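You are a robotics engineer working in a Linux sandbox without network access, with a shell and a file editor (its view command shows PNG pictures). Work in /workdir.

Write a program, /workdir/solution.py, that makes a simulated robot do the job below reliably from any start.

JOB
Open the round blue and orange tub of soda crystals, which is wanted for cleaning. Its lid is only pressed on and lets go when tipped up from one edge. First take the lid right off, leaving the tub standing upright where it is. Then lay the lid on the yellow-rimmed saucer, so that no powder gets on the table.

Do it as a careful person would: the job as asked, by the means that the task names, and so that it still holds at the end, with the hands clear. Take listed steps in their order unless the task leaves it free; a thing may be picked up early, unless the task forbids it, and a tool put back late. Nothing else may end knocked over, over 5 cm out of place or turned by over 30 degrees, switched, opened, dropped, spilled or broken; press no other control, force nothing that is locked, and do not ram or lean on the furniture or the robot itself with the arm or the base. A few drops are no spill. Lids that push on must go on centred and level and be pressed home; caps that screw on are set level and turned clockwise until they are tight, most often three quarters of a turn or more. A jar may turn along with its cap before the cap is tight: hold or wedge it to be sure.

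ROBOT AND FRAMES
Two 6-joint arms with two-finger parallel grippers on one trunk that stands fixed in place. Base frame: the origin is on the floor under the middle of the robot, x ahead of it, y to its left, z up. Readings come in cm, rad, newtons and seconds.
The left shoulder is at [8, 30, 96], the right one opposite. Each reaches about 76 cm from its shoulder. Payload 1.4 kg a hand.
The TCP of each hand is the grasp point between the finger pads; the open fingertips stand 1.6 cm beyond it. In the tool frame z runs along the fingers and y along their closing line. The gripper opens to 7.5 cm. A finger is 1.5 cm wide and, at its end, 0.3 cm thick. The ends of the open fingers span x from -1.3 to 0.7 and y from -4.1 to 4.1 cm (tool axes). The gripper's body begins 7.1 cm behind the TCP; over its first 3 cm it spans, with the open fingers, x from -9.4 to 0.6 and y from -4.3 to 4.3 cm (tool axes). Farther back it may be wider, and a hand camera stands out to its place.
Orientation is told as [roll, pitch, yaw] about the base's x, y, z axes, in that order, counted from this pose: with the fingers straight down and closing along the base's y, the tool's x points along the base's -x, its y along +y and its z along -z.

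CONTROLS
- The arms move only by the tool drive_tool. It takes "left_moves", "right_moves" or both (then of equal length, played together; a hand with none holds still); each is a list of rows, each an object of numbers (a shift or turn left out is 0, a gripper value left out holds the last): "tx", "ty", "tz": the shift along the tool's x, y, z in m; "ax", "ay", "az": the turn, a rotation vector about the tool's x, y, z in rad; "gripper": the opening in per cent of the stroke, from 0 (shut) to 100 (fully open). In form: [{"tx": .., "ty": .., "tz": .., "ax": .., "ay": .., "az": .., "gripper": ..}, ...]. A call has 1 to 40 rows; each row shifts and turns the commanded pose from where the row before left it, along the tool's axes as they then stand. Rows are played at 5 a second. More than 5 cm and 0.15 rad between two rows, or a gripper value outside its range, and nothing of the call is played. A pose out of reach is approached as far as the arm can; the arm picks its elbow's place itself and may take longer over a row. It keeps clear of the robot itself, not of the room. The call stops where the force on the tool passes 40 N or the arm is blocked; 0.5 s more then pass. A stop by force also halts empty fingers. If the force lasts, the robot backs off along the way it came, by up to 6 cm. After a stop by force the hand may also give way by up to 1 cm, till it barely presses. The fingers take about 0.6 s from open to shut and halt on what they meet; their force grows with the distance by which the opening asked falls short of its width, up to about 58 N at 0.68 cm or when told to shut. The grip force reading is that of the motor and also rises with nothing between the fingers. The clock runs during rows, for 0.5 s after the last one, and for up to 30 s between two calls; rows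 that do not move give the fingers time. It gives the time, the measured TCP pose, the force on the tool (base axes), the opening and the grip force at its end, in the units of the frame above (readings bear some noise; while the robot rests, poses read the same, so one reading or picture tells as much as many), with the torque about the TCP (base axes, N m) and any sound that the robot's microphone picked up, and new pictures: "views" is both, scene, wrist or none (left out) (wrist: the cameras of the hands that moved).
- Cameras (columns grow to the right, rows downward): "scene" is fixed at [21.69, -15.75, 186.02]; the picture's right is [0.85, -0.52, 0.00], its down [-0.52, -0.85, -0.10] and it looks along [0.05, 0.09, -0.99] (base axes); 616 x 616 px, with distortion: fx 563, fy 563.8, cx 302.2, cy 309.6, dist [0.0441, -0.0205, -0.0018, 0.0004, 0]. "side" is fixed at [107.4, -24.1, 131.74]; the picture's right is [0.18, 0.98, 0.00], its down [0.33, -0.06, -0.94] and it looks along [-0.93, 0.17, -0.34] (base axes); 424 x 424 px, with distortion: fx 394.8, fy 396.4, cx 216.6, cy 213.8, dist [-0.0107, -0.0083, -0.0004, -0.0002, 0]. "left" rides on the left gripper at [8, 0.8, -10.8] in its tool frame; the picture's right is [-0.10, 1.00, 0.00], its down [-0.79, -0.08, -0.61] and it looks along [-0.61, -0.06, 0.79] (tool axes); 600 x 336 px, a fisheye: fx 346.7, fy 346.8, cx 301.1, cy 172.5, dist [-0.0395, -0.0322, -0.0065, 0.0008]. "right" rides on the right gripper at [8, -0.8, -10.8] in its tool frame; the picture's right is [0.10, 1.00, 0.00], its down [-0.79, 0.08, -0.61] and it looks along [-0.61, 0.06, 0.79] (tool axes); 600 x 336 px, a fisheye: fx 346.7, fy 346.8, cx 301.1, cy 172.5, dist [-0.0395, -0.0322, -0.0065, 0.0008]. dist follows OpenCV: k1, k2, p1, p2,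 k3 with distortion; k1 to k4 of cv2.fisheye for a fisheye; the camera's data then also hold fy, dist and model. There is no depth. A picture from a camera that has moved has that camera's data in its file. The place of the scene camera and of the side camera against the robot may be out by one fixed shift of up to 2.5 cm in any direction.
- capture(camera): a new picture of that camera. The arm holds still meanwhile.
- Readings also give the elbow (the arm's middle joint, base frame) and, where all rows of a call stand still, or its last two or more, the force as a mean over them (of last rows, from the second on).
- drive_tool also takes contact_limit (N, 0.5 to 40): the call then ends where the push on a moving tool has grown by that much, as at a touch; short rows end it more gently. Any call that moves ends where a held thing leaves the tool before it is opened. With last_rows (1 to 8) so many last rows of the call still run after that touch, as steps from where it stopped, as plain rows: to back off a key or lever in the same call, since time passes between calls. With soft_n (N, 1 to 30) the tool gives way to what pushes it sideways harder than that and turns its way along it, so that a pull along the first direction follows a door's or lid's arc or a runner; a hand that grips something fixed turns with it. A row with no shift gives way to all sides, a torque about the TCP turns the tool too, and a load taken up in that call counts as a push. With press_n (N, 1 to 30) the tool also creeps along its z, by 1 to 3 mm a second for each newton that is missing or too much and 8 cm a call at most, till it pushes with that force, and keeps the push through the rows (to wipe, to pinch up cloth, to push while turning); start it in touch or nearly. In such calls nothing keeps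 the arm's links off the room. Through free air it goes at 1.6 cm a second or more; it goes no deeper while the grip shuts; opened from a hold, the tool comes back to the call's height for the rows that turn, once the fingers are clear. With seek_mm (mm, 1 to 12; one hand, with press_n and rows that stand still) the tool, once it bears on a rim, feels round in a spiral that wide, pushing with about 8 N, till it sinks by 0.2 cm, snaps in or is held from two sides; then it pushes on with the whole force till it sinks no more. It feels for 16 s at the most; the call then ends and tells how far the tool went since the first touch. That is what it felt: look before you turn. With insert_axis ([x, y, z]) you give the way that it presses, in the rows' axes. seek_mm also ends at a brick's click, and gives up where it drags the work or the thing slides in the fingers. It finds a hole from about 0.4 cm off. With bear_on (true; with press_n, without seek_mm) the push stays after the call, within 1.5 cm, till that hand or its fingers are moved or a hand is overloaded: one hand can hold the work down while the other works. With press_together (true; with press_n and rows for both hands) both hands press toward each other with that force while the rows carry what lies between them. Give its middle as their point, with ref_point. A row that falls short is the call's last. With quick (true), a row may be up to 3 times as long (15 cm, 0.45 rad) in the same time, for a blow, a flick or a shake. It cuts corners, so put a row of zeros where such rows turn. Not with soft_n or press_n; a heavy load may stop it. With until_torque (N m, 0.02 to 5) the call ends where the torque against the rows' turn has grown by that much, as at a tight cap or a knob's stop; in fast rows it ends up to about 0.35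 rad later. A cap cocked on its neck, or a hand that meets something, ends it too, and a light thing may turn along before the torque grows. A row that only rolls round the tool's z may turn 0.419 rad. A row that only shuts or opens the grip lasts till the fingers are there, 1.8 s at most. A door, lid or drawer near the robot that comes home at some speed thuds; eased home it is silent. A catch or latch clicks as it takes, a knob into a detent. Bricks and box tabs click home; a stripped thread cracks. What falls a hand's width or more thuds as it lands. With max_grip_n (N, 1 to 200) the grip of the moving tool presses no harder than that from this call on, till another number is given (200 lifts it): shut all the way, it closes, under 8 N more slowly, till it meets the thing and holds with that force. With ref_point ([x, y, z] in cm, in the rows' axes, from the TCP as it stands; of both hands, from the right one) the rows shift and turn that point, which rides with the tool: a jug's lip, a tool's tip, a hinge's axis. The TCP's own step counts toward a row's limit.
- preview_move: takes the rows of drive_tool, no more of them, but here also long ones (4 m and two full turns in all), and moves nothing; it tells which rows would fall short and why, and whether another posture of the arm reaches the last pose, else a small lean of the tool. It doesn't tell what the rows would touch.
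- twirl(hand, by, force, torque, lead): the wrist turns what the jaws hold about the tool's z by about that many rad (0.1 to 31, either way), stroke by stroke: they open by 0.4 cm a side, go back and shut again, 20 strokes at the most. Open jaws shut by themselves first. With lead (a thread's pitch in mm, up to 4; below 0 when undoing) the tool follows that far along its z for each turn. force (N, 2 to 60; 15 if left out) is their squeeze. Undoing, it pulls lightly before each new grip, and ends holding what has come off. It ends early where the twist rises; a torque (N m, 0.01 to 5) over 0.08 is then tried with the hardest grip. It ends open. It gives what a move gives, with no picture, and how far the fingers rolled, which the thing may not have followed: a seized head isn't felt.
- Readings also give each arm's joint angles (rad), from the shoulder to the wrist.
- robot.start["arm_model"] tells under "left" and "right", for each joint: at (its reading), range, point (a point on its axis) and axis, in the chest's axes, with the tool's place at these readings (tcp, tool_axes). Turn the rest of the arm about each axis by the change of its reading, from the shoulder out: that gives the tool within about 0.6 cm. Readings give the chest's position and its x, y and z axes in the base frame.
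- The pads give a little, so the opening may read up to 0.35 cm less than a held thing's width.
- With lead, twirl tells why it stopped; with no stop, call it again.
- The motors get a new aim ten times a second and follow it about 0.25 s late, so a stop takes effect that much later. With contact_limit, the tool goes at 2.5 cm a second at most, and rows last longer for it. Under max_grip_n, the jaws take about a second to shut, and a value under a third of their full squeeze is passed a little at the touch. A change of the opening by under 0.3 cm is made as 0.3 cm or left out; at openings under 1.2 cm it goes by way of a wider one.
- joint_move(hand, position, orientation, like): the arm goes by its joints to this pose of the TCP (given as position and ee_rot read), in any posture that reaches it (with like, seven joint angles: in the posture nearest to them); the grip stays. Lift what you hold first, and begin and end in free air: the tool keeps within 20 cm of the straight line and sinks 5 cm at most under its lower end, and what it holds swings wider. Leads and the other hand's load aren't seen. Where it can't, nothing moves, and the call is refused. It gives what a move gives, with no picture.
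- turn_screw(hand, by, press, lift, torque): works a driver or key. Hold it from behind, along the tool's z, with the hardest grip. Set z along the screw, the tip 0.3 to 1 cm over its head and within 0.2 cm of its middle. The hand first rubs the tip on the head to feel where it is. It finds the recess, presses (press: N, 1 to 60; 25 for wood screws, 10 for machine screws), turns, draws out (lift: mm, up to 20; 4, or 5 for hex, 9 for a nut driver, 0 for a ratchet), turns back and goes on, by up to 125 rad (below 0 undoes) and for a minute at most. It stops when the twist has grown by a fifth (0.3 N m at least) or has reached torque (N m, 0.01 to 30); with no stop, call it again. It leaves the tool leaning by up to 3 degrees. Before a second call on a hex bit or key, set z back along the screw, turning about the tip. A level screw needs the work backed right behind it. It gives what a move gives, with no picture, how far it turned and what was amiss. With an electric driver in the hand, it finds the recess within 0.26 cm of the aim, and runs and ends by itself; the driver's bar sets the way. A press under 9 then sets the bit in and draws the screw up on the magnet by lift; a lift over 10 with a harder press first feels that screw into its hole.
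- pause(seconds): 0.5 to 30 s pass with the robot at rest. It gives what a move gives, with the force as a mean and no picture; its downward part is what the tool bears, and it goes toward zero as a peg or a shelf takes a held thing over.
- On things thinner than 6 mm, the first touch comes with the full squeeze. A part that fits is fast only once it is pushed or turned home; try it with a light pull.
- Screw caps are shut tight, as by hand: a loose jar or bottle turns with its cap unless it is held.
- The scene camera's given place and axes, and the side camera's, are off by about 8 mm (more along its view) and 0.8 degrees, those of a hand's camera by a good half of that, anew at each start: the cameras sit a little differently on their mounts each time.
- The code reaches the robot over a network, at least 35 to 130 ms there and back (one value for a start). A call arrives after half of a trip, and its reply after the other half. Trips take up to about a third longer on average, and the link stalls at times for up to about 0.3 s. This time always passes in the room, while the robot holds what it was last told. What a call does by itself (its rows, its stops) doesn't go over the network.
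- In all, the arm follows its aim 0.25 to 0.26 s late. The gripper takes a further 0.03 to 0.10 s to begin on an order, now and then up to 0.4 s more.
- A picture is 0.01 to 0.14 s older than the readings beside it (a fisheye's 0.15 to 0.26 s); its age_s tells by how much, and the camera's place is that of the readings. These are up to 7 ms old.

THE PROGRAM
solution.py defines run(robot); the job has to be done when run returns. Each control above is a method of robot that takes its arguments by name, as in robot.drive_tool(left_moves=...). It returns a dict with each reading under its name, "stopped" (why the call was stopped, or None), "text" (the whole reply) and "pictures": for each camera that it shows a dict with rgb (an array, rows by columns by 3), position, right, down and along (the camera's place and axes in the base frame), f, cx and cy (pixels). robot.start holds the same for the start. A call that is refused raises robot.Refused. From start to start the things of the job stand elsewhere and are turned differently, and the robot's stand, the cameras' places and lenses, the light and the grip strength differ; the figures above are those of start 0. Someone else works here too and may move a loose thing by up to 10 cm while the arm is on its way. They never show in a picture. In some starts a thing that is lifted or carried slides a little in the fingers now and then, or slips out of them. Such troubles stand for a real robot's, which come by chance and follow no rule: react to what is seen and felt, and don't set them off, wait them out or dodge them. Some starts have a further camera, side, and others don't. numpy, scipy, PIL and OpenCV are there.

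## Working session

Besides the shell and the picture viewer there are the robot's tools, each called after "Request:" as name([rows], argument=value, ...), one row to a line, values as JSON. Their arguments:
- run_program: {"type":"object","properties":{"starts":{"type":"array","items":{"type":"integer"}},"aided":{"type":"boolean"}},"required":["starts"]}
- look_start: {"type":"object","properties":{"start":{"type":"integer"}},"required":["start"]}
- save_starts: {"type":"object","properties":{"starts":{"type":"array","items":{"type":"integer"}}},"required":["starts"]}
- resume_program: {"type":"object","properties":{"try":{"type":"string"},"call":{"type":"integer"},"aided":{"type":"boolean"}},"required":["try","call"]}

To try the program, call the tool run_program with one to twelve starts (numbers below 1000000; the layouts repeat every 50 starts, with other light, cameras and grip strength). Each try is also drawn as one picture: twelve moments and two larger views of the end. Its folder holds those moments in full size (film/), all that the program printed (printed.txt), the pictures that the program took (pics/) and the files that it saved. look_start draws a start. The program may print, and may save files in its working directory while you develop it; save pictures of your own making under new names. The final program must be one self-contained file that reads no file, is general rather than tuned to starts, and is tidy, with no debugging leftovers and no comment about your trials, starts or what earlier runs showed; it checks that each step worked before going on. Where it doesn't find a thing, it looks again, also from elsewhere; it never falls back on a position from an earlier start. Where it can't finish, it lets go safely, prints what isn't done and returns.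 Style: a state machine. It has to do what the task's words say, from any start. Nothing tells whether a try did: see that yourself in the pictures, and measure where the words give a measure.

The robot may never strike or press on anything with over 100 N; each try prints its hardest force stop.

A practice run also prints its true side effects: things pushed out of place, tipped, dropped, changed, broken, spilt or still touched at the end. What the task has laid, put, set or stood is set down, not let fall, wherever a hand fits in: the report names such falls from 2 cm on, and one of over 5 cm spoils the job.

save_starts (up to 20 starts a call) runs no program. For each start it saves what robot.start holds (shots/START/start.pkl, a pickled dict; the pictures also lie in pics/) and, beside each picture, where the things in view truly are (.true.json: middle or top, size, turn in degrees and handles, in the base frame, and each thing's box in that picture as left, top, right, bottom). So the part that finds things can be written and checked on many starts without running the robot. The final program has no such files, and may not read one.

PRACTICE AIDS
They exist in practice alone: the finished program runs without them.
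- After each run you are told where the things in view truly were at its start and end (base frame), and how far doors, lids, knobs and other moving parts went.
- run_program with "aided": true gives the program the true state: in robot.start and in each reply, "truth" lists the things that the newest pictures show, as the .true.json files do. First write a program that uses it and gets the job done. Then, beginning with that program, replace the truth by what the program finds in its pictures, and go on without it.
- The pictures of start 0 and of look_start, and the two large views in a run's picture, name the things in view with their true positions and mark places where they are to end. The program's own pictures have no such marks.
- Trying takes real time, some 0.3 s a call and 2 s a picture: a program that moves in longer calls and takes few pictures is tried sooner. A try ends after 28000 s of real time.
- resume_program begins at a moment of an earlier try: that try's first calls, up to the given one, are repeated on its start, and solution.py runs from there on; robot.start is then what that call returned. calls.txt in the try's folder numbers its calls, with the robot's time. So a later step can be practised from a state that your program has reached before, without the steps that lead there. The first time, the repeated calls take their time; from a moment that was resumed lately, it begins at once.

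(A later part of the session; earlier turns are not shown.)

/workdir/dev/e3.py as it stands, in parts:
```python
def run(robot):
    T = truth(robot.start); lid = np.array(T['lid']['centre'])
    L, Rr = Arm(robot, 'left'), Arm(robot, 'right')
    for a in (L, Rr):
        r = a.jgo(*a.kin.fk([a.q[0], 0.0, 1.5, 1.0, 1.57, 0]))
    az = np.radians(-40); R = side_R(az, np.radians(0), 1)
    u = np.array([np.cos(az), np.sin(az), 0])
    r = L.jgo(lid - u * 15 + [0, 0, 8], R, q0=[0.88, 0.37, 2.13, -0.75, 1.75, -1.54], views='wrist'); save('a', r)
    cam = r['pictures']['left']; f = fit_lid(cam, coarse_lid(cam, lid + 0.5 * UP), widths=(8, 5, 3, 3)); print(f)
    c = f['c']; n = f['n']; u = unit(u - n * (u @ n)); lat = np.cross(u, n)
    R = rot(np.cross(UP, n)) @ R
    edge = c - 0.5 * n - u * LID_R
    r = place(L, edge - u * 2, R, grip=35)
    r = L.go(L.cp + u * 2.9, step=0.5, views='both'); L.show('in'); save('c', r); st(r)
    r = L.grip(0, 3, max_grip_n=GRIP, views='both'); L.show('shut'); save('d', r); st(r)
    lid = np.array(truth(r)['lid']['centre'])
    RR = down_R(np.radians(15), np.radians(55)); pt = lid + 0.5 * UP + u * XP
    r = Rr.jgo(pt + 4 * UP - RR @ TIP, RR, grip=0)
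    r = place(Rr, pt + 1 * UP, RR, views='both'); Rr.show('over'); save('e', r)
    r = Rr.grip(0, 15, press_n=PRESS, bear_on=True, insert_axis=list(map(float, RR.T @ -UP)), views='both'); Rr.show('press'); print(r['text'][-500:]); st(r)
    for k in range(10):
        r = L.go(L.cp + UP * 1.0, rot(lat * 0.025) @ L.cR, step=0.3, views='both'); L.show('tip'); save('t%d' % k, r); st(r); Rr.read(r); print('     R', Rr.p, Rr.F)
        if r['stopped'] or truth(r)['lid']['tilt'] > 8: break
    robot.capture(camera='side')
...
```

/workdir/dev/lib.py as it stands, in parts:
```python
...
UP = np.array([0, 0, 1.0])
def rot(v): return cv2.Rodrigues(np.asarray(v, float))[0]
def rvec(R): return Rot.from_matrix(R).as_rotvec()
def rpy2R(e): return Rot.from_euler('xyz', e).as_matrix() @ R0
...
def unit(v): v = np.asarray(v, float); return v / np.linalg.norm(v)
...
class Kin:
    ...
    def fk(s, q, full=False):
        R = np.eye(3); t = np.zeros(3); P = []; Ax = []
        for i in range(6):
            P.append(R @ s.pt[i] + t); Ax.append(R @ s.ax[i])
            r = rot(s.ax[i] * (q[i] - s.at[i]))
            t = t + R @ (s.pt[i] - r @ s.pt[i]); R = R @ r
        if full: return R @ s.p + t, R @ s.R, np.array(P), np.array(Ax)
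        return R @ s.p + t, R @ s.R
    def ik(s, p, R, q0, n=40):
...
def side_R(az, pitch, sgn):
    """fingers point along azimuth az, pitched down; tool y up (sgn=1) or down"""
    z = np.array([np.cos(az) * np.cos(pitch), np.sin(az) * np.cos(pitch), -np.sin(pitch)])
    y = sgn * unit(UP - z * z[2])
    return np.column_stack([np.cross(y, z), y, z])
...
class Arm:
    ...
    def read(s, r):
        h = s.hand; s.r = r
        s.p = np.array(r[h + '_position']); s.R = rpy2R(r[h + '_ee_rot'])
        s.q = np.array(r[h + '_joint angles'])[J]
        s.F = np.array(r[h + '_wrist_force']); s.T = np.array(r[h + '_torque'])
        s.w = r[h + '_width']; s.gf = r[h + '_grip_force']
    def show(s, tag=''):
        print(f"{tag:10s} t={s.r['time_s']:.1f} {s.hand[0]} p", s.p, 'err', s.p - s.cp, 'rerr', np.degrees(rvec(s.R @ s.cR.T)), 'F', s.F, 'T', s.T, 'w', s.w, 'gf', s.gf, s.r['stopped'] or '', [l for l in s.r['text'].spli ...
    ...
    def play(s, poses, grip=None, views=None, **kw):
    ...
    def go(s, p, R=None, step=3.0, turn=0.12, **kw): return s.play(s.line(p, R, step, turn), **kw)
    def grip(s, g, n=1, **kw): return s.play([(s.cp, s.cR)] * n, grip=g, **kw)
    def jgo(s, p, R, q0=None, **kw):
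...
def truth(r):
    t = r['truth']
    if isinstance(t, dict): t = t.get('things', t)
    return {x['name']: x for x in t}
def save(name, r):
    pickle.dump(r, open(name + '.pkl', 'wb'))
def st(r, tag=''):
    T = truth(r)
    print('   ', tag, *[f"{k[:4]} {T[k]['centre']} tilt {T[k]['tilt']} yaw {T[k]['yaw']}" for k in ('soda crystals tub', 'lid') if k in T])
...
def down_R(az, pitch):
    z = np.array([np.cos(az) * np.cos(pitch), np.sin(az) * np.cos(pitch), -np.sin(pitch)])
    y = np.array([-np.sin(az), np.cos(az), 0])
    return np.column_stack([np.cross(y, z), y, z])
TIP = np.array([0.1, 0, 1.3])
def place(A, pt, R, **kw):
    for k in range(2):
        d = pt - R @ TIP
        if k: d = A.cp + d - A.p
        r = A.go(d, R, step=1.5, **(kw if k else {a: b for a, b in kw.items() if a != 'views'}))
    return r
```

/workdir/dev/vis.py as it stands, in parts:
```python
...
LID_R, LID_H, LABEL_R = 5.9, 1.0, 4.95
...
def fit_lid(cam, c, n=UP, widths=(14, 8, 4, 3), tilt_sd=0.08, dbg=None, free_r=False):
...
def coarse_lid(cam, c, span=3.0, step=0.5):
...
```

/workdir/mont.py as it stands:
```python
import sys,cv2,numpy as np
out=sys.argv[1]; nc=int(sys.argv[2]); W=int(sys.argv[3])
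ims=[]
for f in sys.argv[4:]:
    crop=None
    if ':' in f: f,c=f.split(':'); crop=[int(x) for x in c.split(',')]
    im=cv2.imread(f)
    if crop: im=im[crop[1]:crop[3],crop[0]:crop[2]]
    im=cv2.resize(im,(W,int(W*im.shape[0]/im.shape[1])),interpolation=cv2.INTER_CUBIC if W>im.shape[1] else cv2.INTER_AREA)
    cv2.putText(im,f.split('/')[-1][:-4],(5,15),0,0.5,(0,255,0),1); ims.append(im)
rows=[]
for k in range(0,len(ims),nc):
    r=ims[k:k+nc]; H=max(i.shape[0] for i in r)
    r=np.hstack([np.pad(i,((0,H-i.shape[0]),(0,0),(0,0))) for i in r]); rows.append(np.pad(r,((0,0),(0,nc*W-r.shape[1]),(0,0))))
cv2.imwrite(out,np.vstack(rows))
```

Request:
run_program(starts=[7], aided=true)

```text
start 7: the program ran to its end; ended at 37 s after 22 calls; force stops 0; side effects: tub with lid is still touched; tub with lid/cap is still touched; picture: runs/007_start7/film.png
truly, at the start (base frame, cm): soda crystals tub middle [51.2, -11.1, 94.0], turned 83.0 degrees; lid middle [51.2, -11.1, 99.2], turned 83.0 degrees; saucer middle [48.0, 12.2, 89.5], turned -131.0 degrees; ramekin middle [66.3, -42.0, 90.9], turned -90.0 degrees; round stool seat middle [14.0, -56.0, 64.3], turned to -0.0 degrees (shut -1350.0, open 4050.0)
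truly, at the end (base frame, cm): soda crystals tub middle [52.3, -12.0, 94.2], turned 83.0 degrees; lid middle [52.6, -12.3, 99.5], turned 83.0 degrees; saucer middle [48.0, 12.2, 89.5], turned -131.0 degrees; ramekin middle [66.3, -42.0, 90.9], turned -90.0 degrees
truly, parts that move: round stool seat turns from -1350 (shut) to 4050 (open) degrees: -0 at the start, -0 to -0 on the way, -0 at the end
22] err [-0.1   0.07 -1.43] rerr [1.23 1.66 0.26] F [ 1.   0.2 -2.9] T [-0.08  0.12  0.05] w 0.85 gf 41.0  
     soda [52.1, -11.8, 94.0] tilt 1 yaw 83.0 lid [52.2, -11.8, 99.3] tilt 1 yaw 83.0
     R [ 55.97 -14.02 101.24] [ 0.5 -0.1 14.1]
tip        t=27.1 l p [ 46.6   -7.27 100.32] err [-0.02  0.05 -2.33] rerr [2.15 2.76 0.21] F [-0.5  0.5 -2.1] T [-0.08  0.11  0.06] w 0.85 gf 40.8  
     soda [52.2, -11.8, 94.0] tilt 1 yaw 83.0 lid [52.3, -11.8, 99.3] tilt 1 yaw 83.0
     R [ 56.01 -14.05 101.22] [-2.2  0.4 12.8]
tip        t=28.5 l p [ 46.64  -7.32 100.43] err [ 0.02 -0.   -3.22] rerr [3.15 3.78 0.23] F [ 0.  -0.8 -5.3] T [-0.16  0.04  0.07] w 0.85 gf 40.4  
     soda [52.2, -11.8, 94.1] tilt 1 yaw 83.0 lid [52.3, -11.9, 99.3] tilt 1 yaw 83.0
     R [ 56.04 -14.04 101.18] [-2.7 -0.1 12.4]
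tip        t=29.9 l p [ 46.65  -7.34 100.51] err [ 0.03 -0.02 -4.14] rerr [4.1  5.01 0.13] F [-0.4  0.3 -6.3] T [-0.11  0.09 -0.01] w 0.85 gf 40.4  
     soda [52.2, -11.9, 94.1] tilt 1 yaw 83.0 lid [52.3, -11.9, 99.3] tilt 1 yaw 83.0
     R [ 57.18 -13.73 101.18] [0.3 0.7 9.5]
tip        t=31.2 l p [ 46.68  -7.38 100.63] err [ 0.06 -0.06 -5.02] rerr [5.21 6.16 0.09] F [ 0.4 -0.2 -6.9] T [-0.17  0.04  0.01] w 0.85 gf 39.8  
     soda [52.2, -11.9, 94.1] tilt 2 yaw 83.0 lid [52.3, -11.9, 99.3] tilt 2 yaw 83.0
     R [ 57.21 -13.72 101.18] [-0.3 -0.1 10. ]
tip        t=32.6 l p [ 46.75  -7.38 100.72] err [ 0.13 -0.06 -5.93] rerr [6.28 7.44 0.04] F [ 0.8 -1.3 -8.3] T [-0.13  0.03  0.02] w 0.85 gf 40.6  
     soda [52.2, -11.9, 94.1] tilt 2 yaw 83.0 lid [52.4, -12.0, 99.4] tilt 2 yaw 83.0
     R [ 57.32 -13.66 101.19] [-0.7 -0.1  9. ]
tip        t=34.0 l p [ 46.87  -7.47 100.87] err [ 0.25 -0.15 -6.78] rerr [7.36 8.55 0.01] F [-0.9  1.8 -5.6] T [-0.03  0.15  0.04] w 0.85 gf 40.5  
     soda [52.3, -12.0, 94.2] tilt 3 yaw 83.0 lid [52.5, -12.1, 99.4] tilt 3 yaw 83.0
     R [ 57.33 -13.66 101.19] [-1.6  0.3  9.7]
tip        t=35.4 l p [ 46.87  -7.54 101.03] err [ 0.25 -0.22 -7.62] rerr [ 8.31  9.7  -0.04] F [ 1.5 -2.9 -9.9] T [-0.13  0.04  0.07] w 0.85 gf 40.9  
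     soda [52.3, -12.0, 94.2] tilt 3 yaw 83.0 lid [52.5, -12.2, 99.4] tilt 3 yaw 83.0
     R [ 57.35 -13.66 101.18] [-1.2 -0.2  7.6]
tip        t=36.8 l p [ 47.    -7.64 101.17] err [ 0.38 -0.32 -8.48] rerr [ 9.34 10.85 -0.07] F [ 0.9 -1.3 -9.4] T [-0.07  0.17  0.06] w 0.85 gf 40.9  
     soda [52.3, -12.0, 94.2] tilt 4 yaw 83.0 lid [52.6, -12.3, 99.5] tilt 4 yaw 83.0
     R [ 57.36 -13.66 101.18] [-1.   0.5  8.4]
```

```bash
cd /workdir; head -30 runs/$(ls runs | tail -1)/printed.txt | cut -c1-230
```

```text
{'c': array([ 51.28, -11.04, 100.44]), 'n': array([-0.01,  0.05,  1.  ]), 'good': 92, 'of': 126, 'med': 0.47954714017616923, 'label': np.float64(4.95065851462291)}
in         t=13.6 l p [ 46.34  -7.14 100.05] err [-0.28  0.18  0.4 ] rerr [ 0.14 -0.72  0.33] F [-6.7  6.3  3.2] T [0.05 0.   0.01] w 2.65 gf 0.0  
     soda [51.9, -11.8, 94.0] tilt 0 yaw 83.0 lid [51.9, -11.8, 99.2] tilt 0 yaw 83.0
shut       t=15.4 l p [ 46.39  -7.19 100.05] err [-0.23  0.13  0.4 ] rerr [-0.31 -0.64  0.28] F [-3.3  3.4  2. ] T [ 0.02 -0.08 -0.05] w 0.85 gf 40.7  
     soda [52.0, -11.8, 94.0] tilt 0 yaw 83.0 lid [52.0, -11.8, 99.2] tilt 0 yaw 83.0
over       t=18.9 r p [ 54.43 -14.48 101.63] err [ 0.1   0.27 -0.57] rerr [-0.02  0.64 -0.01] F [5.5 2.  1.1] T [ 0.    0.02 -0.03] w 0.0 gf 36.2  
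press      t=22.4 r p [ 55.2  -14.21 101.28] err [ 0.87  0.54 -0.92] rerr [ 2.21 -6.24  0.15] F [-1.1 -0.1 12.7] T [0.01 0.13 0.  ] w 0.0 gf 36.5  
1, 101.28]
right_ee_rot: [0.012, -0.726, 0.257]
right_wrist_force: [-1.1, -0.1, 12.7]
right_mean force: [3.79, 1.6, 10.61]
right_still pressing with: 15
right_torque: [0.01, 0.13, 0.0]
right_width: 0.0
right_grip_force: 36.5
right_joint angles: [0.316, 0.468, 0.0, 1.239, 0.709, 1.597, 0.044]
right_elbow: [19.2, -25.69, 119.6]
right joints allow a turn about the tool's z of: [2.094, -2.094]
chest position: [-0.03, -0.0, 95.99]
chest axes: [[1.0, 0.0, 0.0003], [0.0, 1.0, 0.0], [-0.0003, 0.0, 1.0]]
     soda [52.0, -11.8, 94.0] tilt 0 yaw 83.0 lid [52.0, -11.8, 99.2] tilt 0 yaw 83.0
tip        t=24.2 l p [ 46.49  -7.21 100.13] err [-0.13  0.11 -0.52] rerr [0.52 0.54 0.3 ] F [-0.7  1.  -1.2] T [0.01 0.14 0.02] w 0.85 gf 40.4  
     soda [52.1, -11.8, 94.0] tilt 0 yaw 83.0 lid [52.1, -11.8, 99.2] tilt 0 yaw 83.0
     R [ 55.59 -14.04 101.26] [ 0.3 -0.2 15.2]
tip        t=25.7 l p [ 46.52  -7.25 100.22] err [-0.1   0.07 -1.43] rerr [1.23 1.66 0.26] F [ 1.   0.2 -2.9] T [-0.08  0.12  0.05] w 0.85 gf 41.0  
     soda [52.1, -11.8, 94.0] tilt 1 yaw 83.0 lid [52.2, -11.8, 99.3] tilt 1 yaw 83.0
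     R [ 55.97 -14.02 101.24] [ 0.5 -0.1 14.1]
tip        t=27.1 l p [ 46.6   -7.27 100.32] err [-0.02  0.05 -2.33] rerr [2.15 2.76 0.21] F [-0.5  0.5 -2.1] T [-0.08  0.11  0.06] w 0.85 gf 40.8  
     soda [52.2, -11.8, 94.0] tilt 1 yaw 83.0 lid [52.3, -11.8, 99.3] tilt 1 yaw 83.0
     R [ 56.01 -14.05 101.22] [-2.2  0.4 12.8]
```

```bash
cd /workdir; cat > dev/t3.py <<'E'
exec(open('dev/lib.py').read())
import re
s=pickle.load(open('shots/7/start.pkl','rb')); K=Kin(s,'left')
L=[l for l in open('runs/007_start7/printed.txt') if l.startswith('tip')]
for k,l in enumerate(L):
    v=[np.array(x.split(),float) for x in re.findall(r'\[([^\]]*)\]',l)]
    r=pickle.load(open(f'runs/007_start7/t{k}.pkl','rb'))
    q=np.array(r['left_joint angles'])[J]; p=np.array(r['left_position']); R=rpy2R(r['left_ee_rot'])
    qc=K.ik(p-v[1],rot(-np.radians(v[2]))@R,q)
    a,B,P,Ax=K.fk(q,True); Jm=np.vstack([np.cross(Ax,a-P).T/100,Ax.T])
    tau=-Jm.T@np.r_[r['left_wrist_force'],r['left_torque']]
    print(np.round((qc-q)*100,1),tau, a-p)
print(q)
E
python3 dev/t3.py;  P=runs/007_start7/pics; ls $P | tail -12 | tr '\n' ' '; python3 mont.py v/a.png 3 560 $P/022_left.png:100,0,500,260 $P/023_side.png:60,130,320,360 $P/022_scene.png:150,50,500,350
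```

```text
[-0.3 -0.5 -0.7 -0.5 -1.  -0.1] [ 0.16 -0.68 -0.79 -0.36 -0.14 -0.13] [ 0.04  0.03 -0.12]
[-0.2 -1.3 -0.8 -1.3 -0.9 -0.9] [ 0.5  -1.56 -1.05 -0.68 -0.17 -0.26] [0.04 0.   0.09]
[-0.2 -2.3 -1.2 -2.9 -0.8 -1.3] [ 0.08 -1.08 -0.95 -0.48 -0.12 -0.22] [-0.03  0.01 -0.08]
[-0.2 -3.1 -1.5 -4.1 -0.6 -1.6] [-0.25 -2.72 -1.86 -1.12  0.02 -0.38] [-0.04 -0.03  0.01]
[-0.  -3.6 -2.  -5.9 -0.6 -2. ] [-0.04 -3.27 -2.53 -1.41 -0.04 -0.42] [0.05 0.05 0.01]
[-0.2 -4.2 -2.6 -7.8 -0.6 -2.5] [ 0.08 -3.55 -2.53 -1.48 -0.04 -0.46] [-0.03 -0.03 -0.08]
[-0.  -4.5 -3.1 -9.6 -0.6 -2.9] [-0.21 -4.37 -2.92 -1.84  0.09 -0.49] [0.02 0.01 0.02]
[ -0.1  -5.   -3.3 -11.6  -0.5  -3.3] [ 0.44 -2.94 -2.64 -1.34 -0.28 -0.36] [-0.02 -0.05  0.02]
[ -0.1  -5.3  -4.  -13.2  -0.5  -3.7] [-0.55 -5.34 -3.3  -2.23  0.24 -0.57] [ 0.02 -0.02  0.03]
[  0.1  -5.8  -4.6 -14.9  -0.6  -4.2] [-0.14 -5.13 -3.53 -2.23  0.04 -0.58] [ 0.04  0.06 -0.01]
[ 0.87  0.52  2.12 -1.11  1.75 -1.55]
020_scene.json 020_scene.png 021_left.json 021_left.png 021_scene.json 021_scene.png 022_left.json 022_left.png 022_scene.json 022_scene.png 023_side.json 023_side.png 
```

View /workdir/v/a.png

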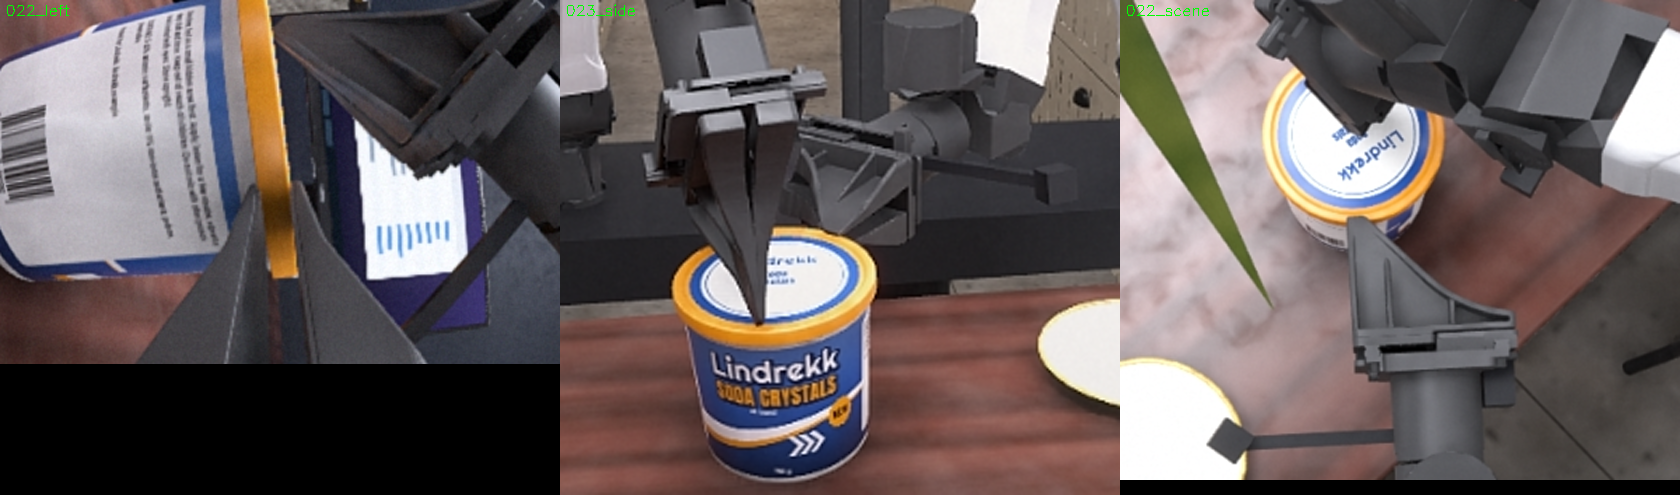

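```bash
cd /workdir; cat >> dev/lib.py <<'E'
KP = np.array([80, 80, 80, 15, 15, 15.0])
def load_q(A, q, F, T=np.zeros(3), pt=TIP):
    a, B, P, Ax = A.kin.fk(q, True)
    Jm = np.vstack([np.cross(Ax, a + B @ pt - P).T / 100, Ax.T])
    return q + Jm.T @ np.r_[F, T] / KP
def qpath(A, q1, step=1.0):
    qa = A.kin.ik(A.cp, A.cR, A.q); n = 1
    while True:
        P = [A.kin.fk(qa + (q1 - qa) * k / n) for k in range(n + 1)]
        if all(np.linalg.norm(a[0] - b[0]) < step and np.linalg.norm(rvec(a[1] @ b[1].T)) < 0.1 for a, b in zip(P, P[1:])): return P[1:]
        n += 1
def push(A, q, F, step=1.0, still=3, **kw):
    P = qpath(A, load_q(A, q, F), step)
    return A.play(P + [P[-1]] * still, **kw)
def mf(r, h): return np.array(r.get(h + '_mean force', r[h + '_wrist_force']))
E
python3 - <<'E'
s=open('/workdir/dev/e3.py').read()
a=s.index("    r = Rr.grip(0, 15, press_n"); 
s=s[:a]+'''    r = Rr.go(Rr.cp - 1.5 * UP, step=0.5); Rr.show('touch'); qr = Rr.q.copy()
    r = push(Rr, qr, -PRESS * UP, views='scene'); Rr.show('press'); print(mf(r, 'right')); st(r); L.read(r); ql = L.q.copy()
    for k in range(12):
        F = 4 + 2.0 * k
        r = push(L, ql, F * UP, views='wrist'); print('F', F, L.p, mf(r, 'left'), L.w, 'R', r['right_position'], mf(r, 'right'), r['stopped'], [l for l in r['text'].split('\\n') if 'sound' in l.lower() or 'hear' in l.lower()]); st(r)
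        T = truth(r)
        if r['stopped'] or T['lid']['tilt'] > 6: break
    robot.capture(camera='side'); print(r['text'][-300:])
GRIP, XP, PRESS = 50, 0.0, 28
'''
s=s.replace("views='both'); L.show('in'); save('c', r); st(r)",")").replace("views='both'); L.show('shut')","views='wrist'); L.show('shut')").replace("RR, views='both'); Rr.show('over'); save('e', r)","RR)")
open('/workdir/dev/e4.py','w').write(s)
E
cat dev/lib.py dev/vis.py dev/e4.py > solution.py
```

```text
(no output)
```

Request:
run_program(starts=[7], aided=true)

```text
start 7: the program ran to its end; ended at 32 s after 17 calls; force stops 0; side effects: tub with lid/cap is still touched; picture: runs/008_start7/film.png
truly, at the start (base frame, cm): soda crystals tub middle [51.2, -11.1, 94.0], turned 83.0 degrees; lid middle [51.2, -11.1, 99.2], turned 83.0 degrees; saucer middle [48.0, 12.2, 89.5], turned -131.0 degrees; ramekin middle [66.3, -42.0, 90.9], turned -90.0 degrees; round stool seat middle [14.0, -56.0, 64.3], turned to -0.0 degrees (shut -1350.0, open 4050.0)
truly, at the end (base frame, cm): soda crystals tub middle [52.1, -11.8, 94.0], turned 83.0 degrees; lid middle [52.1, -11.8, 99.2], turned 83.0 degrees; saucer middle [48.0, 12.2, 89.5], turned -131.0 degrees; ramekin middle [66.3, -42.0, 90.9], turned -90.0 degrees
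truly, parts that move: round stool seat turns from -1350 (shut) to 4050 (open) degrees: -0 at the start, -0 to -0 on the way, -0 at the end
{'c': array([ 51.24, -11.06, 100.45]), 'n': array([-0.01,  0.05,  1.  ]), 'good': 94, 'of': 126, 'med': 0.4991612149649283, 'label': np.float64(4.9498872207568425)}
shut       t=15.4 l p [ 46.41  -7.21 100.06] err [-0.22  0.11  0.43] rerr [-0.19 -0.5   0.27] F [-4.4  2.3  1.3] T [-0.03 -0.07  0.05] w 0.85 gf 43.5  
     soda [52.0, -11.8, 94.0] tilt 0 yaw 83.0 lid [52.0, -11.8, 99.2] tilt 0 yaw 83.0
touch      t=20.0 r p [ 51.34 -11.96 101.51] err [0.11 0.21 1.11] rerr [ 0.61 -0.85  0.16] F [3.5 1.2 6.1] T [-0.06  0.1   0.  ] w 0.0 gf 43.8  
press      t=24.1 r p [ 50.92 -11.95 100.12] err [ 7.16  2.93 10.55] rerr [  9.69 -24.59  -0.13] F [-0.3 -0.3 25.5] T [ 0.01 -0.1   0.04] w 0.0 gf 44.0  
[-1.21 -0.39 25.17]
     soda [52.1, -11.8, 94.0] tilt 0 yaw 83.0 lid [52.1, -11.8, 99.2] tilt 0 yaw 83.0
F 4.0 [ 46.38  -7.31 100.17] [-1.41  1.08 -3.03] 0.83 R [50.93, -11.95, 100.12] [-1.19 -0.47 25.43] None []
     soda [52.1, -11.8, 94.0] tilt 0 yaw 83.0 lid [52.1, -11.8, 99.2] tilt 0 yaw 83.0
F 6.0 [ 46.5   -7.17 100.27] [-1.78  1.62 -5.07] 0.83 R [50.93, -11.95, 100.12] [-1.26 -0.59 25.27] None []
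     soda [52.1, -11.8, 94.0] tilt 0 yaw 83.0 lid [52.1, -11.8, 99.2] tilt 0 yaw 83.0
F 8.0 [ 46.46  -7.21 100.42] [-0.62  0.21 -8.63] 0.83 R [50.93, -11.96, 100.12] [-1.84 -0.58 25.51] None []
     soda [52.1, -11.8, 94.0] tilt 0 yaw 83.0 lid [52.1, -11.8, 99.2] tilt 0 yaw 83.0
F 10.0 [ 46.43  -7.19 100.1 ] [-0.5   0.3  -9.65] 0.83 R [51.8, -11.61, 101.6] [-1.82 -0.4  25.5 ] stopped in row 5 (left hand): the arm was blocked; the commanded pose is now the measured one []
     soda [52.1, -11.8, 94.0] tilt 0 yaw 83.0 lid [52.1, -11.8, 99.2] tilt 0 yaw 83.0
.3, -24.79, 119.79]
left joints allow a turn about the tool's z of: [0.349, -3.491]
chest position: [-0.0, -0.0, 95.99]
chest axes: [[1.0, 0.0001, 0.0], [-0.0001, 1.0, 0.0], [0.0, 0.0, 1.0]]
stops so far: 1
stopped in row 5 (left hand): the arm was blocked; the commanded pose is now the measured one
```

```bash
cd /workdir; sed -i "s/F = 4 + 2.0 \* k/F = 6 + 2.0 * k/; s/push(L, ql, F \* UP, views='wrist')/push(L, ql, F * UP, still=0, views='wrist')/" dev/e4.py; cat dev/lib.py dev/vis.py dev/e4.py > solution.py
```

```text
(no output)
```

Request:
run_program(starts=[7], aided=true)

```text
start 7: the program ran to its end; ended at 30 s after 17 calls; force stops 0; side effects: tub with lid/cap is still touched; picture: runs/009_start7/film.png
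truly, at the start (base frame, cm): soda crystals tub middle [51.2, -11.1, 94.0], turned 83.0 degrees; lid middle [51.2, -11.1, 99.2], turned 83.0 degrees; saucer middle [48.0, 12.2, 89.5], turned -131.0 degrees; ramekin middle [66.3, -42.0, 90.9], turned -90.0 degrees; round stool seat middle [14.0, -56.0, 64.3], turned to -0.0 degrees (shut -1350.0, open 4050.0)
truly, at the end (base frame, cm): soda crystals tub middle [52.8, -12.4, 94.0], turned 83.0 degrees; lid middle [52.8, -12.4, 99.2], turned 83.0 degrees; saucer middle [48.0, 12.2, 89.5], turned -131.0 degrees; ramekin middle [66.3, -42.0, 90.9], turned -90.0 degrees
truly, parts that move: round stool seat turns from -1350 (shut) to 4050 (open) degrees: -0 at the start, -0 to -0 on the way, -0 at the end
{'c': array([ 51.69, -11.92, 100.24]), 'n': array([-0.02,  0.04,  1.  ]), 'good': 77, 'of': 127, 'med': 0.415226837277061, 'label': np.float64(5.144410330084074)}
shut       t=15.3 l p [ 46.83  -8.02 100.06] err [-0.26  0.15  0.66] rerr [-0.65 -0.69  0.45] F [-3.4  3.1  0.9] T [-0.07 -0.09  0.06] w 0.85 gf 43.6  
     soda [52.7, -12.3, 94.0] tilt 0 yaw 83.0 lid [52.7, -12.3, 99.2] tilt 0 yaw 83.0
touch      t=19.9 r p [ 52.14 -12.4  101.52] err [0.16 0.35 1.04] rerr [ 0.69 -1.31  0.13] F [3.5 2.6 5.5] T [-0.02  0.1  -0.05] w 0.0 gf 43.5  
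press      t=24.3 r p [ 51.79 -12.35 100.1 ] err [ 7.31  2.88 10.78] rerr [  9.5  -24.95  -0.11] F [-2.3 -0.6 25.2] T [ 0.07 -0.07  0.01] w 0.0 gf 42.5  
[-2.12 -0.68 25.17]
     soda [52.7, -12.3, 94.0] tilt 0 yaw 83.0 lid [52.7, -12.3, 99.2] tilt 0 yaw 83.0
F 6.0 [ 46.93  -8.   100.31] [-2.   2.1 -4.2] 0.85 R [51.79, -12.36, 100.1] [-2.7 -0.6 25.8] None []
     soda [52.7, -12.3, 94.0] tilt 0 yaw 83.0 lid [52.7, -12.3, 99.2] tilt 0 yaw 83.0
F 8.0 [ 46.89  -8.04 100.45] [ 2.  -2.8 -9.4] 0.85 R [51.79, -12.36, 100.11] [-1.8 -0.5 24.7] None []
     soda [52.7, -12.3, 94.0] tilt 0 yaw 83.0 lid [52.7, -12.3, 99.2] tilt 0 yaw 83.0
F 10.0 [ 46.95  -7.95 100.48] [ -0.8   0.7 -11.3] 0.85 R [51.79, -12.36, 100.11] [-2.1 -0.9 24.8] None []
     soda [52.7, -12.3, 94.0] tilt 0 yaw 83.0 lid [52.7, -12.3, 99.2] tilt 0 yaw 83.0
F 12.0 [ 46.88  -8.01 100.1 ] [ 0.   1.3 -0.2] 0.85 R [52.52, -12.12, 101.5] [-0.2  1.   3.4] stopped in row 2 (left hand): the arm was blocked; the commanded pose is now the measured one []
     soda [52.8, -12.4, 94.0] tilt 0 yaw 83.0 lid [52.8, -12.4, 99.2] tilt 0 yaw 83.0
w: [18.89, -24.81, 119.59]
left joints allow a turn about the tool's z of: [0.349, -3.491]
chest position: [-0.0, -0.0, 95.99]
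chest axes: [[1.0, 0.0, 0.0], [0.0, 1.0, 0.0], [0.0, 0.0, 1.0]]
stops so far: 1
stopped in row 2 (left hand): the arm was blocked; the commanded pose is now the measured one
```

```bash
cd /workdir; sed -e "s/GRIP, XP, PRESS = 50, 0.0, 28/GRIP, XP, PRESS = 50, 4.2, 36/; s/F = 6 + 2.0 \* k/F = 2 + 2.0 * k/; s/range(12)/range(5)/" dev/e4.py > dev/e5.py; cat >> dev/e5.py <<'E'
_run = run
E
python3 - <<'E'
s=open('/workdir/dev/e5.py').read()
s=s.replace("    robot.capture(camera='side'); print(r['text'][-300:])","""    robot.capture(camera='side')
    r = push(L, ql, 2 * UP, still=0); r = push(Rr, qr, 0 * UP); r = Rr.go(Rr.cp + 3 * UP)
    r = L.go(L.cp + 3 * UP, step=0.5, views='wrist'); L.show('end'); st(r)""")
open('/workdir/dev/e5.py','w').write(s)
E
cat dev/lib.py dev/vis.py dev/e5.py > solution.py
```

```text
(no output)
```

Request:
run_program(starts=[7], aided=true)

```text
start 7: the program ran to its end; ended at 36 s after 22 calls; force stops 0; side effects: tub with lid/cap is still touched; picture: runs/010_start7/film.png
truly, at the start (base frame, cm): soda crystals tub middle [51.2, -11.1, 94.0], turned 83.0 degrees; lid middle [51.2, -11.1, 99.2], turned 83.0 degrees; saucer middle [48.0, 12.2, 89.5], turned -131.0 degrees; ramekin middle [66.3, -42.0, 90.9], turned -90.0 degrees; round stool seat middle [14.0, -56.0, 64.3], turned to -0.0 degrees (shut -1350.0, open 4050.0)
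truly, at the end (base frame, cm): soda crystals tub middle [51.9, -11.5, 94.2], turned 83.0 degrees; lid middle [52.0, -11.7, 99.4], turned 83.0 degrees; saucer middle [48.0, 12.2, 89.5], turned -131.0 degrees; ramekin middle [66.3, -42.0, 90.9], turned -90.0 degrees
truly, parts that move: round stool seat turns from -1350 (shut) to 4050 (open) degrees: -0 at the start, -0 to -0 on the way, -0 at the end
{'c': array([ 51.28, -11.04, 100.44]), 'n': array([-0.01,  0.05,  1.  ]), 'good': 92, 'of': 126, 'med': 0.47954714017616923, 'label': np.float64(4.95065851462291)}
shut       t=15.5 l p [ 46.44  -7.14 100.03] err [-0.22  0.1   0.36] rerr [-0.17 -0.46  0.16] F [-3.1  3.6  1.5] T [-0.01 -0.13 -0.05] w 0.85 gf 43.6  
     soda [52.0, -11.8, 94.0] tilt 0 yaw 83.0 lid [52.0, -11.8, 99.2] tilt 0 yaw 83.0
touch      t=20.1 r p [ 54.62 -14.71 101.58] err [0.1  0.23 0.88] rerr [ 0.46 -1.01  0.14] F [8.6 2.6 6.8] T [-0.07  0.08 -0.06] w 0.0 gf 40.1  
press      t=24.6 r p [ 55.08 -14.45 101.47] err [0. 0. 0.] rerr [0. 0. 0.] F [0.5 0.6 4.1] T [ 0.09 -0.1  -0.04] w 0.0 gf 39.5 stopped in row 20 (right hand): the arm was blocked; the commanded pose is now the measured one 
[0.5 0.6 4.1]
     soda [52.1, -11.8, 94.0] tilt 0 yaw 83.0 lid [52.1, -11.8, 99.2] tilt 0 yaw 83.0
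F 2.0 [ 46.44  -7.21 100.21] [ 3.2 -4.1 -3.5] 0.85 R [55.06, -14.45, 101.5] [-1.5 -0.4  1.3] None []
     soda [52.1, -11.8, 94.0] tilt 0 yaw 83.0 lid [52.1, -11.8, 99.2] tilt 0 yaw 83.0
F 4.0 [ 46.41  -7.23 100.27] [ 1.5 -2.6 -4.8] 0.85 R [55.06, -14.46, 101.5] [-1.5 -0.3  1. ] None []
     soda [52.1, -11.8, 94.0] tilt 0 yaw 83.0 lid [52.1, -11.8, 99.2] tilt 0 yaw 83.0
F 6.0 [ 46.41  -7.24 100.39] [ 3.3 -3.1 -8.4] 0.85 R [55.06, -14.46, 101.5] [-2.   0.1  1.4] None []
     soda [52.1, -11.8, 94.0] tilt 0 yaw 83.0 lid [52.1, -11.8, 99.2] tilt 0 yaw 83.0
F 8.0 [ 46.44  -7.18 100.53] [  2.6  -2.7 -11.1] 0.85 R [55.06, -14.46, 101.51] [-0.8  0.7  1.7] None []
     soda [52.0, -11.8, 94.0] tilt 0 yaw 83.0 lid [52.1, -11.8, 99.3] tilt 1 yaw 83.0
F 10.0 [ 46.42  -7.23 100.11] [-0.3  0.9 -0.4] 0.83 R [55.28, -14.34, 101.72] [ 0.6 -0.4 -0.4] stopped in row 2 (left hand): the arm was blocked (hand on something outside); the commanded pose is now the measured one []
     soda [52.1, -11.8, 94.0] tilt 0 yaw 83.0 lid [52.1, -11.8, 99.2] tilt 0 yaw 83.0
end        t=36.3 l p [ 46.35  -7.15 100.86] err [-0.09  0.11 -4.03] rerr [4.64 4.45 0.03] F [ 1.3 -1.  -6.9] T [-0.07 -0.06  0.02] w 0.83 gf 43.7  
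     soda [51.9, -11.5, 94.2] tilt 3 yaw 83.0 lid [52.0, -11.7, 99.4] tilt 3 yaw 83.0
```

```bash
cd /workdir; python3 - <<'E'
s=open('/workdir/dev/e4.py').read()
a=s.index("    for k in range(12):")
s=s[:a]+'''    for F in (6, 9, 12, 15, 18, 22):
        ax = list(map(float, L.cR.T @ UP))
        r = L.grip(0, 12, press_n=F, insert_axis=ax, bear_on=True, views='wrist'); print('F', F, L.p, np.degrees(rvec(L.R @ R.T)), mf(r, 'left'), L.w, 'R', r['right_position'], mf(r, 'right'), r['stopped']); st(r)
        T = truth(r)
        if r['stopped'] or T['lid']['tilt'] > 6: break
    robot.capture(camera='side'); print(r['text'][-400:])
GRIP, XP, PRESS = 60, 0.0, 28
'''
open('/workdir/dev/e6.py','w').write(s)
E
cat dev/lib.py dev/vis.py dev/e6.py > solution.py
```

```text
(no output)
```

Request:
run_program(starts=[7], aided=true)

```text
start 7: the program ran to its end; ended at 35 s after 19 calls; force stops 0; side effects: tub with lid/cap is still touched; picture: runs/011_start7/film.png
truly, at the start (base frame, cm): soda crystals tub middle [51.2, -11.1, 94.0], turned 83.0 degrees; lid middle [51.2, -11.1, 99.2], turned 83.0 degrees; saucer middle [48.0, 12.2, 89.5], turned -131.0 degrees; ramekin middle [66.3, -42.0, 90.9], turned -90.0 degrees; round stool seat middle [14.0, -56.0, 64.3], turned to -0.0 degrees (shut -1350.0, open 4050.0)
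truly, at the end (base frame, cm): soda crystals tub middle [52.0, -11.8, 94.0], turned 83.0 degrees; lid middle [52.0, -11.8, 99.2], turned 83.0 degrees; saucer middle [48.0, 12.2, 89.5], turned -131.0 degrees; ramekin middle [66.3, -42.0, 90.9], turned -90.0 degrees
truly, parts that move: round stool seat turns from -1350 (shut) to 4050 (open) degrees: -0 at the start, -0 to -0 on the way, -0 at the end
{'c': array([ 51.24, -11.06, 100.45]), 'n': array([-0.01,  0.05,  1.  ]), 'good': 94, 'of': 126, 'med': 0.4991612149649283, 'label': np.float64(4.9498872207568425)}
shut       t=15.0 l p [ 46.36  -7.17 100.06] err [-0.23  0.14  0.42] rerr [-0.26 -0.59  0.28] F [-4.4  2.8  1.1] T [-0.11 -0.12  0.04] w 0.83 gf 57.6  
     soda [51.9, -11.8, 94.0] tilt 0 yaw 83.0 lid [52.0, -11.8, 99.2] tilt 0 yaw 83.0
touch      t=19.6 r p [ 51.35 -11.9  101.51] err [0.07 0.32 1.14] rerr [ 0.84 -1.33  0.23] F [3.8 1.4 6.7] T [-0.03  0.12  0.01] w 0.0 gf 38.4  
press      t=23.8 r p [ 50.93 -11.86 100.11] err [ 7.25  3.01 10.59] rerr [  9.83 -25.02  -0.06] F [-0.5 -0.4 25.4] T [ 0.   -0.1   0.04] w 0.0 gf 38.6  
[-1.34 -0.44 25.19]
     soda [52.0, -11.8, 94.0] tilt 0 yaw 83.0 lid [52.0, -11.8, 99.2] tilt 0 yaw 83.0
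F 6 [ 46.44  -7.2  100.35] [2.98 3.2  0.14] [-1.13  0.75 -6.1 ] 0.83 R [50.93, -11.86, 100.11] [-1.69 -0.54 25.44] None
     soda [52.0, -11.8, 94.0] tilt 0 yaw 83.0 lid [52.0, -11.8, 99.2] tilt 0 yaw 83.0
F 9 [ 46.47  -7.23 100.65] [6.15 6.81 0.02] [  0.91  -1.02 -10.17] 0.85 R [50.93, -11.86, 100.12] [-1.84 -0.43 25.33] None
     soda [52.0, -11.8, 94.0] tilt 0 yaw 83.0 lid [52.0, -11.8, 99.2] tilt 0 yaw 83.0
F 12 [ 46.44  -7.29 100.94] [ 9.37 10.24 -0.47] [  2.97  -2.89 -13.53] 0.85 R [50.92, -11.86, 100.12] [-2.16 -0.52 25.57] None
     soda [52.0, -11.8, 94.0] tilt 0 yaw 83.0 lid [52.0, -11.8, 99.2] tilt 0 yaw 83.0
F 15 [ 46.44  -7.31 100.97] [ 9.82 10.77 -0.49] [  3.97  -3.25 -14.34] 0.85 R [50.92, -11.86, 100.12] [-2.34 -0.51 25.46] None
     soda [52.0, -11.8, 94.0] tilt 0 yaw 83.0 lid [52.0, -11.8, 99.2] tilt 0 yaw 83.0
F 18 [ 46.44  -7.31 101.  ] [10.17 11.14 -0.73] [  5.6  -4.5 -13.5] 0.85 R [50.92, -11.86, 100.13] [-2.1  0.  24.4] None
     soda [52.0, -11.8, 94.0] tilt 0 yaw 83.0 lid [52.0, -11.8, 99.2] tilt 0 yaw 83.0
F 22 [ 46.45  -7.33 100.98] [10.25 11.23 -0.73] [  3.   -2.2 -12.7] 0.85 R [50.93, -11.87, 100.12] [-2.1 -0.8 24.7] None
     soda [52.0, -11.8, 94.0] tilt 0 yaw 83.0 lid [52.0, -11.8, 99.2] tilt 0 yaw 83.0
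.6, 0.267]
right_wrist_force: [-2.1, -0.8, 24.7]
right_torque: [-0.03, -0.13, 0.05]
right_width: 0.0
right_grip_force: 38.7
right_joint angles: [0.398, 0.45, 0.0, 1.255, 0.84, 1.644, 0.11]
right_elbow: [18.4, -24.8, 119.82]
left joints allow a turn about the tool's z of: [0.0, -0.349]
chest position: [-0.03, -0.0, 95.99]
chest axes: [[1.0, 0.0, 0.0003], [0.0, 1.0, -0.0001], [-0.0003, 0.0001, 1.0]]
```

```bash
cd /workdir; cat > dev/e7.py <<'E'
def run(robot):
    T = truth(robot.start); lid = np.array(T['lid']['centre'])
    L, Rr = Arm(robot, 'left'), Arm(robot, 'right')
    for a in (L, Rr):
        r = a.jgo(*a.kin.fk([a.q[0], 0.0, 1.5, 1.0, 1.57, 0]))
    az = np.radians(35); RR = down_R(az, np.radians(25)); v = np.array([np.cos(az), np.sin(az), 0])
    r = Rr.jgo(lid - v * 12 + 6 * UP, RR, views='wrist'); save('a', r)
    cam = r['pictures']['right']; f = fit_lid(cam, coarse_lid(cam, lid + 0.5 * UP), widths=(8, 5, 3, 3), dbg='fit.png'); print(f)
    c = f['c'] if f and np.linalg.norm(f['c'] - lid) < 2.5 else lid + UP
    pt = c - 6.3 * UP - v * 3.4
    r = place(Rr, pt - v * 4, RR, views='both'); Rr.show('pre'); st(r)
    r = Rr.go(Rr.cp + v * 4.9, step=0.5, views='both'); Rr.show('in'); st(r)
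    for g in (90, 85, 0):
        r = Rr.grip(g, 6, views='wrist'); Rr.show('grip'); st(r)
    robot.capture(camera='side')
    r = robot.pause(seconds=3); Rr.read(r); Rr.show('wait')
    r = Rr.go(Rr.cp + UP * 5, step=0.5, views='both'); Rr.show('lift'); st(r)
    robot.capture(camera='side')
E
cat dev/lib.py dev/vis.py dev/e7.py > solution.py
```

```text
(no output)
```

Request:
run_program(starts=[7], aided=true)

```text
start 7: the program ran to its end; ended at 25 s after 13 calls; force stops 0; side effects: tub with lid is still touched; picture: runs/012_start7/film.png
truly, at the start (base frame, cm): soda crystals tub middle [51.2, -11.1, 94.0], turned 83.0 degrees; lid middle [51.2, -11.1, 99.2], turned 83.0 degrees; saucer middle [48.0, 12.2, 89.5], turned -131.0 degrees; ramekin middle [66.3, -42.0, 90.9], turned -90.0 degrees; round stool seat middle [14.0, -56.0, 64.3], turned to -0.0 degrees (shut -1350.0, open 4050.0)
truly, at the end (base frame, cm): soda crystals tub middle [54.5, -8.1, 94.0], turned 85.0 degrees; lid middle [54.5, -8.1, 99.2], turned 85.0 degrees; saucer middle [48.0, 12.2, 89.5], turned -131.0 degrees
truly, parts that move: round stool seat turns from -1350 (shut) to 4050 (open) degrees: -0 at the start, -0 to -0 on the way, -0 at the end
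{'c': array([52.11, -8.97, 99.8 ]), 'n': array([-0.03,  0.01,  1.  ]), 'good': 73, 'of': 144, 'med': 0.36577819911390086, 'label': np.float64(5.780136838885979)}
pre        t=10.0 r p [ 45.14 -13.89  94.07] err [0.05 0.02 0.49] rerr [ 0.04 -0.43  0.06] F [-0.2  0.3  3.1] T [-0.04  0.1   0.02] w 7.5 gf 0.0  
     soda [51.2, -11.1, 94.0] tilt 0 yaw 83.0 lid [51.2, -11.1, 99.2] tilt 0 yaw 83.0
in         t=12.6 r p [ 48.72 -11.64  93.17] err [-0.39 -0.54 -0.41] rerr [-0.78  0.82 -0.58] F [-4.8 -2.7  0. ] T [ 0.04 -0.09  0.03] w 7.5 gf 0.0  
     soda [53.0, -9.2, 94.0] tilt 0 yaw 85.0 lid [53.0, -9.2, 99.2] tilt 0 yaw 85.0
grip       t=14.5 r p [ 48.67 -11.58  93.15] err [-0.44 -0.48 -0.43] rerr [-0.64  0.92 -0.45] F [-5.4 -3.4  0.3] T [-0.02 -0.02  0.05] w 6.81 gf 0.2  
     soda [53.3, -9.0, 94.0] tilt 0 yaw 84.0 lid [53.3, -9.0, 99.2] tilt 0 yaw 84.0
grip       t=16.7 r p [ 48.72 -11.54  93.2 ] err [-0.39 -0.44 -0.38] rerr [-0.61  0.79 -0.61] F [-4.1 -2.8 -0.4] T [ 0.03 -0.04  0.04] w 6.44 gf 0.4  
     soda [53.6, -8.8, 94.0] tilt 0 yaw 86.0 lid [53.6, -8.8, 99.2] tilt 0 yaw 86.0
grip       t=18.9 r p [ 48.63 -11.51  93.04] err [-0.48 -0.41 -0.54] rerr [-0.65  1.25 -0.43] F [-4.4 -2.1  0.1] T [-0.01 -0.07 -0.01] w 0.0 gf 43.9  
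     soda [54.4, -8.2, 94.0] tilt 0 yaw 85.0 lid [54.4, -8.2, 99.2] tilt 0 yaw 85.0
wait       t=22.5 r p [ 48.63 -11.49  93.04] err [-0.48 -0.39 -0.54] rerr [-0.65  1.25 -0.43] F [-3.8 -1.9  0. ] T [-0.01 -0.08 -0.02] w 0.0 gf 43.5  
lift       t=25.1 r p [ 48.57 -11.5   96.96] err [-0.54 -0.4  -1.62] rerr [-1.11  2.4  -0.55] F [-1.6 -0.9 -2. ] T [-0.01 -0.06 -0.03] w 0.0 gf 43.3  
     soda [54.5, -8.1, 94.0] tilt 0 yaw 85.0 lid [54.5, -8.1, 99.2] tilt 0 yaw 85.0
```

```bash
cd /workdir; cat > dev/e8.py <<'E'
def run(robot):
    T = truth(robot.start); lid = np.array(T['lid']['centre'])
    L, Rr = Arm(robot, 'left'), Arm(robot, 'right')
    for a in (L, Rr):
        r = a.jgo(*a.kin.fk([a.q[0], 0.0, 1.5, 1.0, 1.57, 0]))
    az = np.radians(-75); R = side_R(az, np.radians(0), 1)
    u = np.array([np.cos(az), np.sin(az), 0])
    r = L.jgo(lid - u * 15 + [0, 0, 8], R, q0=[0.48, 0.45, 1.96, -0.56, 0.67, -1.8], views='wrist'); save('a', r)
    cam = r['pictures']['left']; f = fit_lid(cam, coarse_lid(cam, lid + 0.5 * UP), widths=(8, 5, 3, 3)); print(f)
    c = f['c']; n = f['n']; u = unit(u - n * (u @ n)); lat = np.cross(u, n)
    R = rot(np.cross(UP, n)) @ R
    edge = c - 0.5 * n - u * LID_R
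    r = place(L, edge - u * 2, R, grip=35)
    r = L.go(L.cp + u * 2.9, step=0.5)
    r = L.grip(0, 3, max_grip_n=GRIP, views='wrist'); L.show('shut'); save('d', r); st(r); print(L.q)
    lid = np.array(truth(r)['lid']['centre'])
    RR = down_R(np.radians(15), np.radians(58)); pt = lid + 0.5 * UP + u * XP
    r = Rr.jgo(pt + 4 * UP - RR @ TIP, RR, grip=0)
    r = place(Rr, pt + 1 * UP, RR)
    r = Rr.go(Rr.cp - 1.2 * UP, step=0.5); Rr.show('touch'); qr = Rr.q.copy()
    r = push(Rr, qr, -PRESS * UP, still=0, views='scene'); Rr.show('press'); print(load_q(Rr, qr, -PRESS * UP) - Rr.q); st(r); L.read(r); ql = L.q.copy()
    robot.capture(camera='side')
    for k in range(12):
        F = 6 + 2.0 * k; Fv = F * UP - min(F - 2, 12) * u
        r = push(L, ql, Fv, still=0, step=2, views='wrist'); print('F', F, L.p, mf(r, 'left'), L.w, (load_q(L, ql, Fv) - L.q) * 100, 'R', r['right_position'], mf(r, 'right'), r['stopped']); st(r)
        T = truth(r)
        if r['stopped'] or T['lid']['tilt'] > 6: break
    robot.capture(camera='side')
GRIP, XP, PRESS = 60, 4.6, 27
E
cat dev/lib.py dev/vis.py dev/e8.py > solution.py
```

```text
(no output)
```

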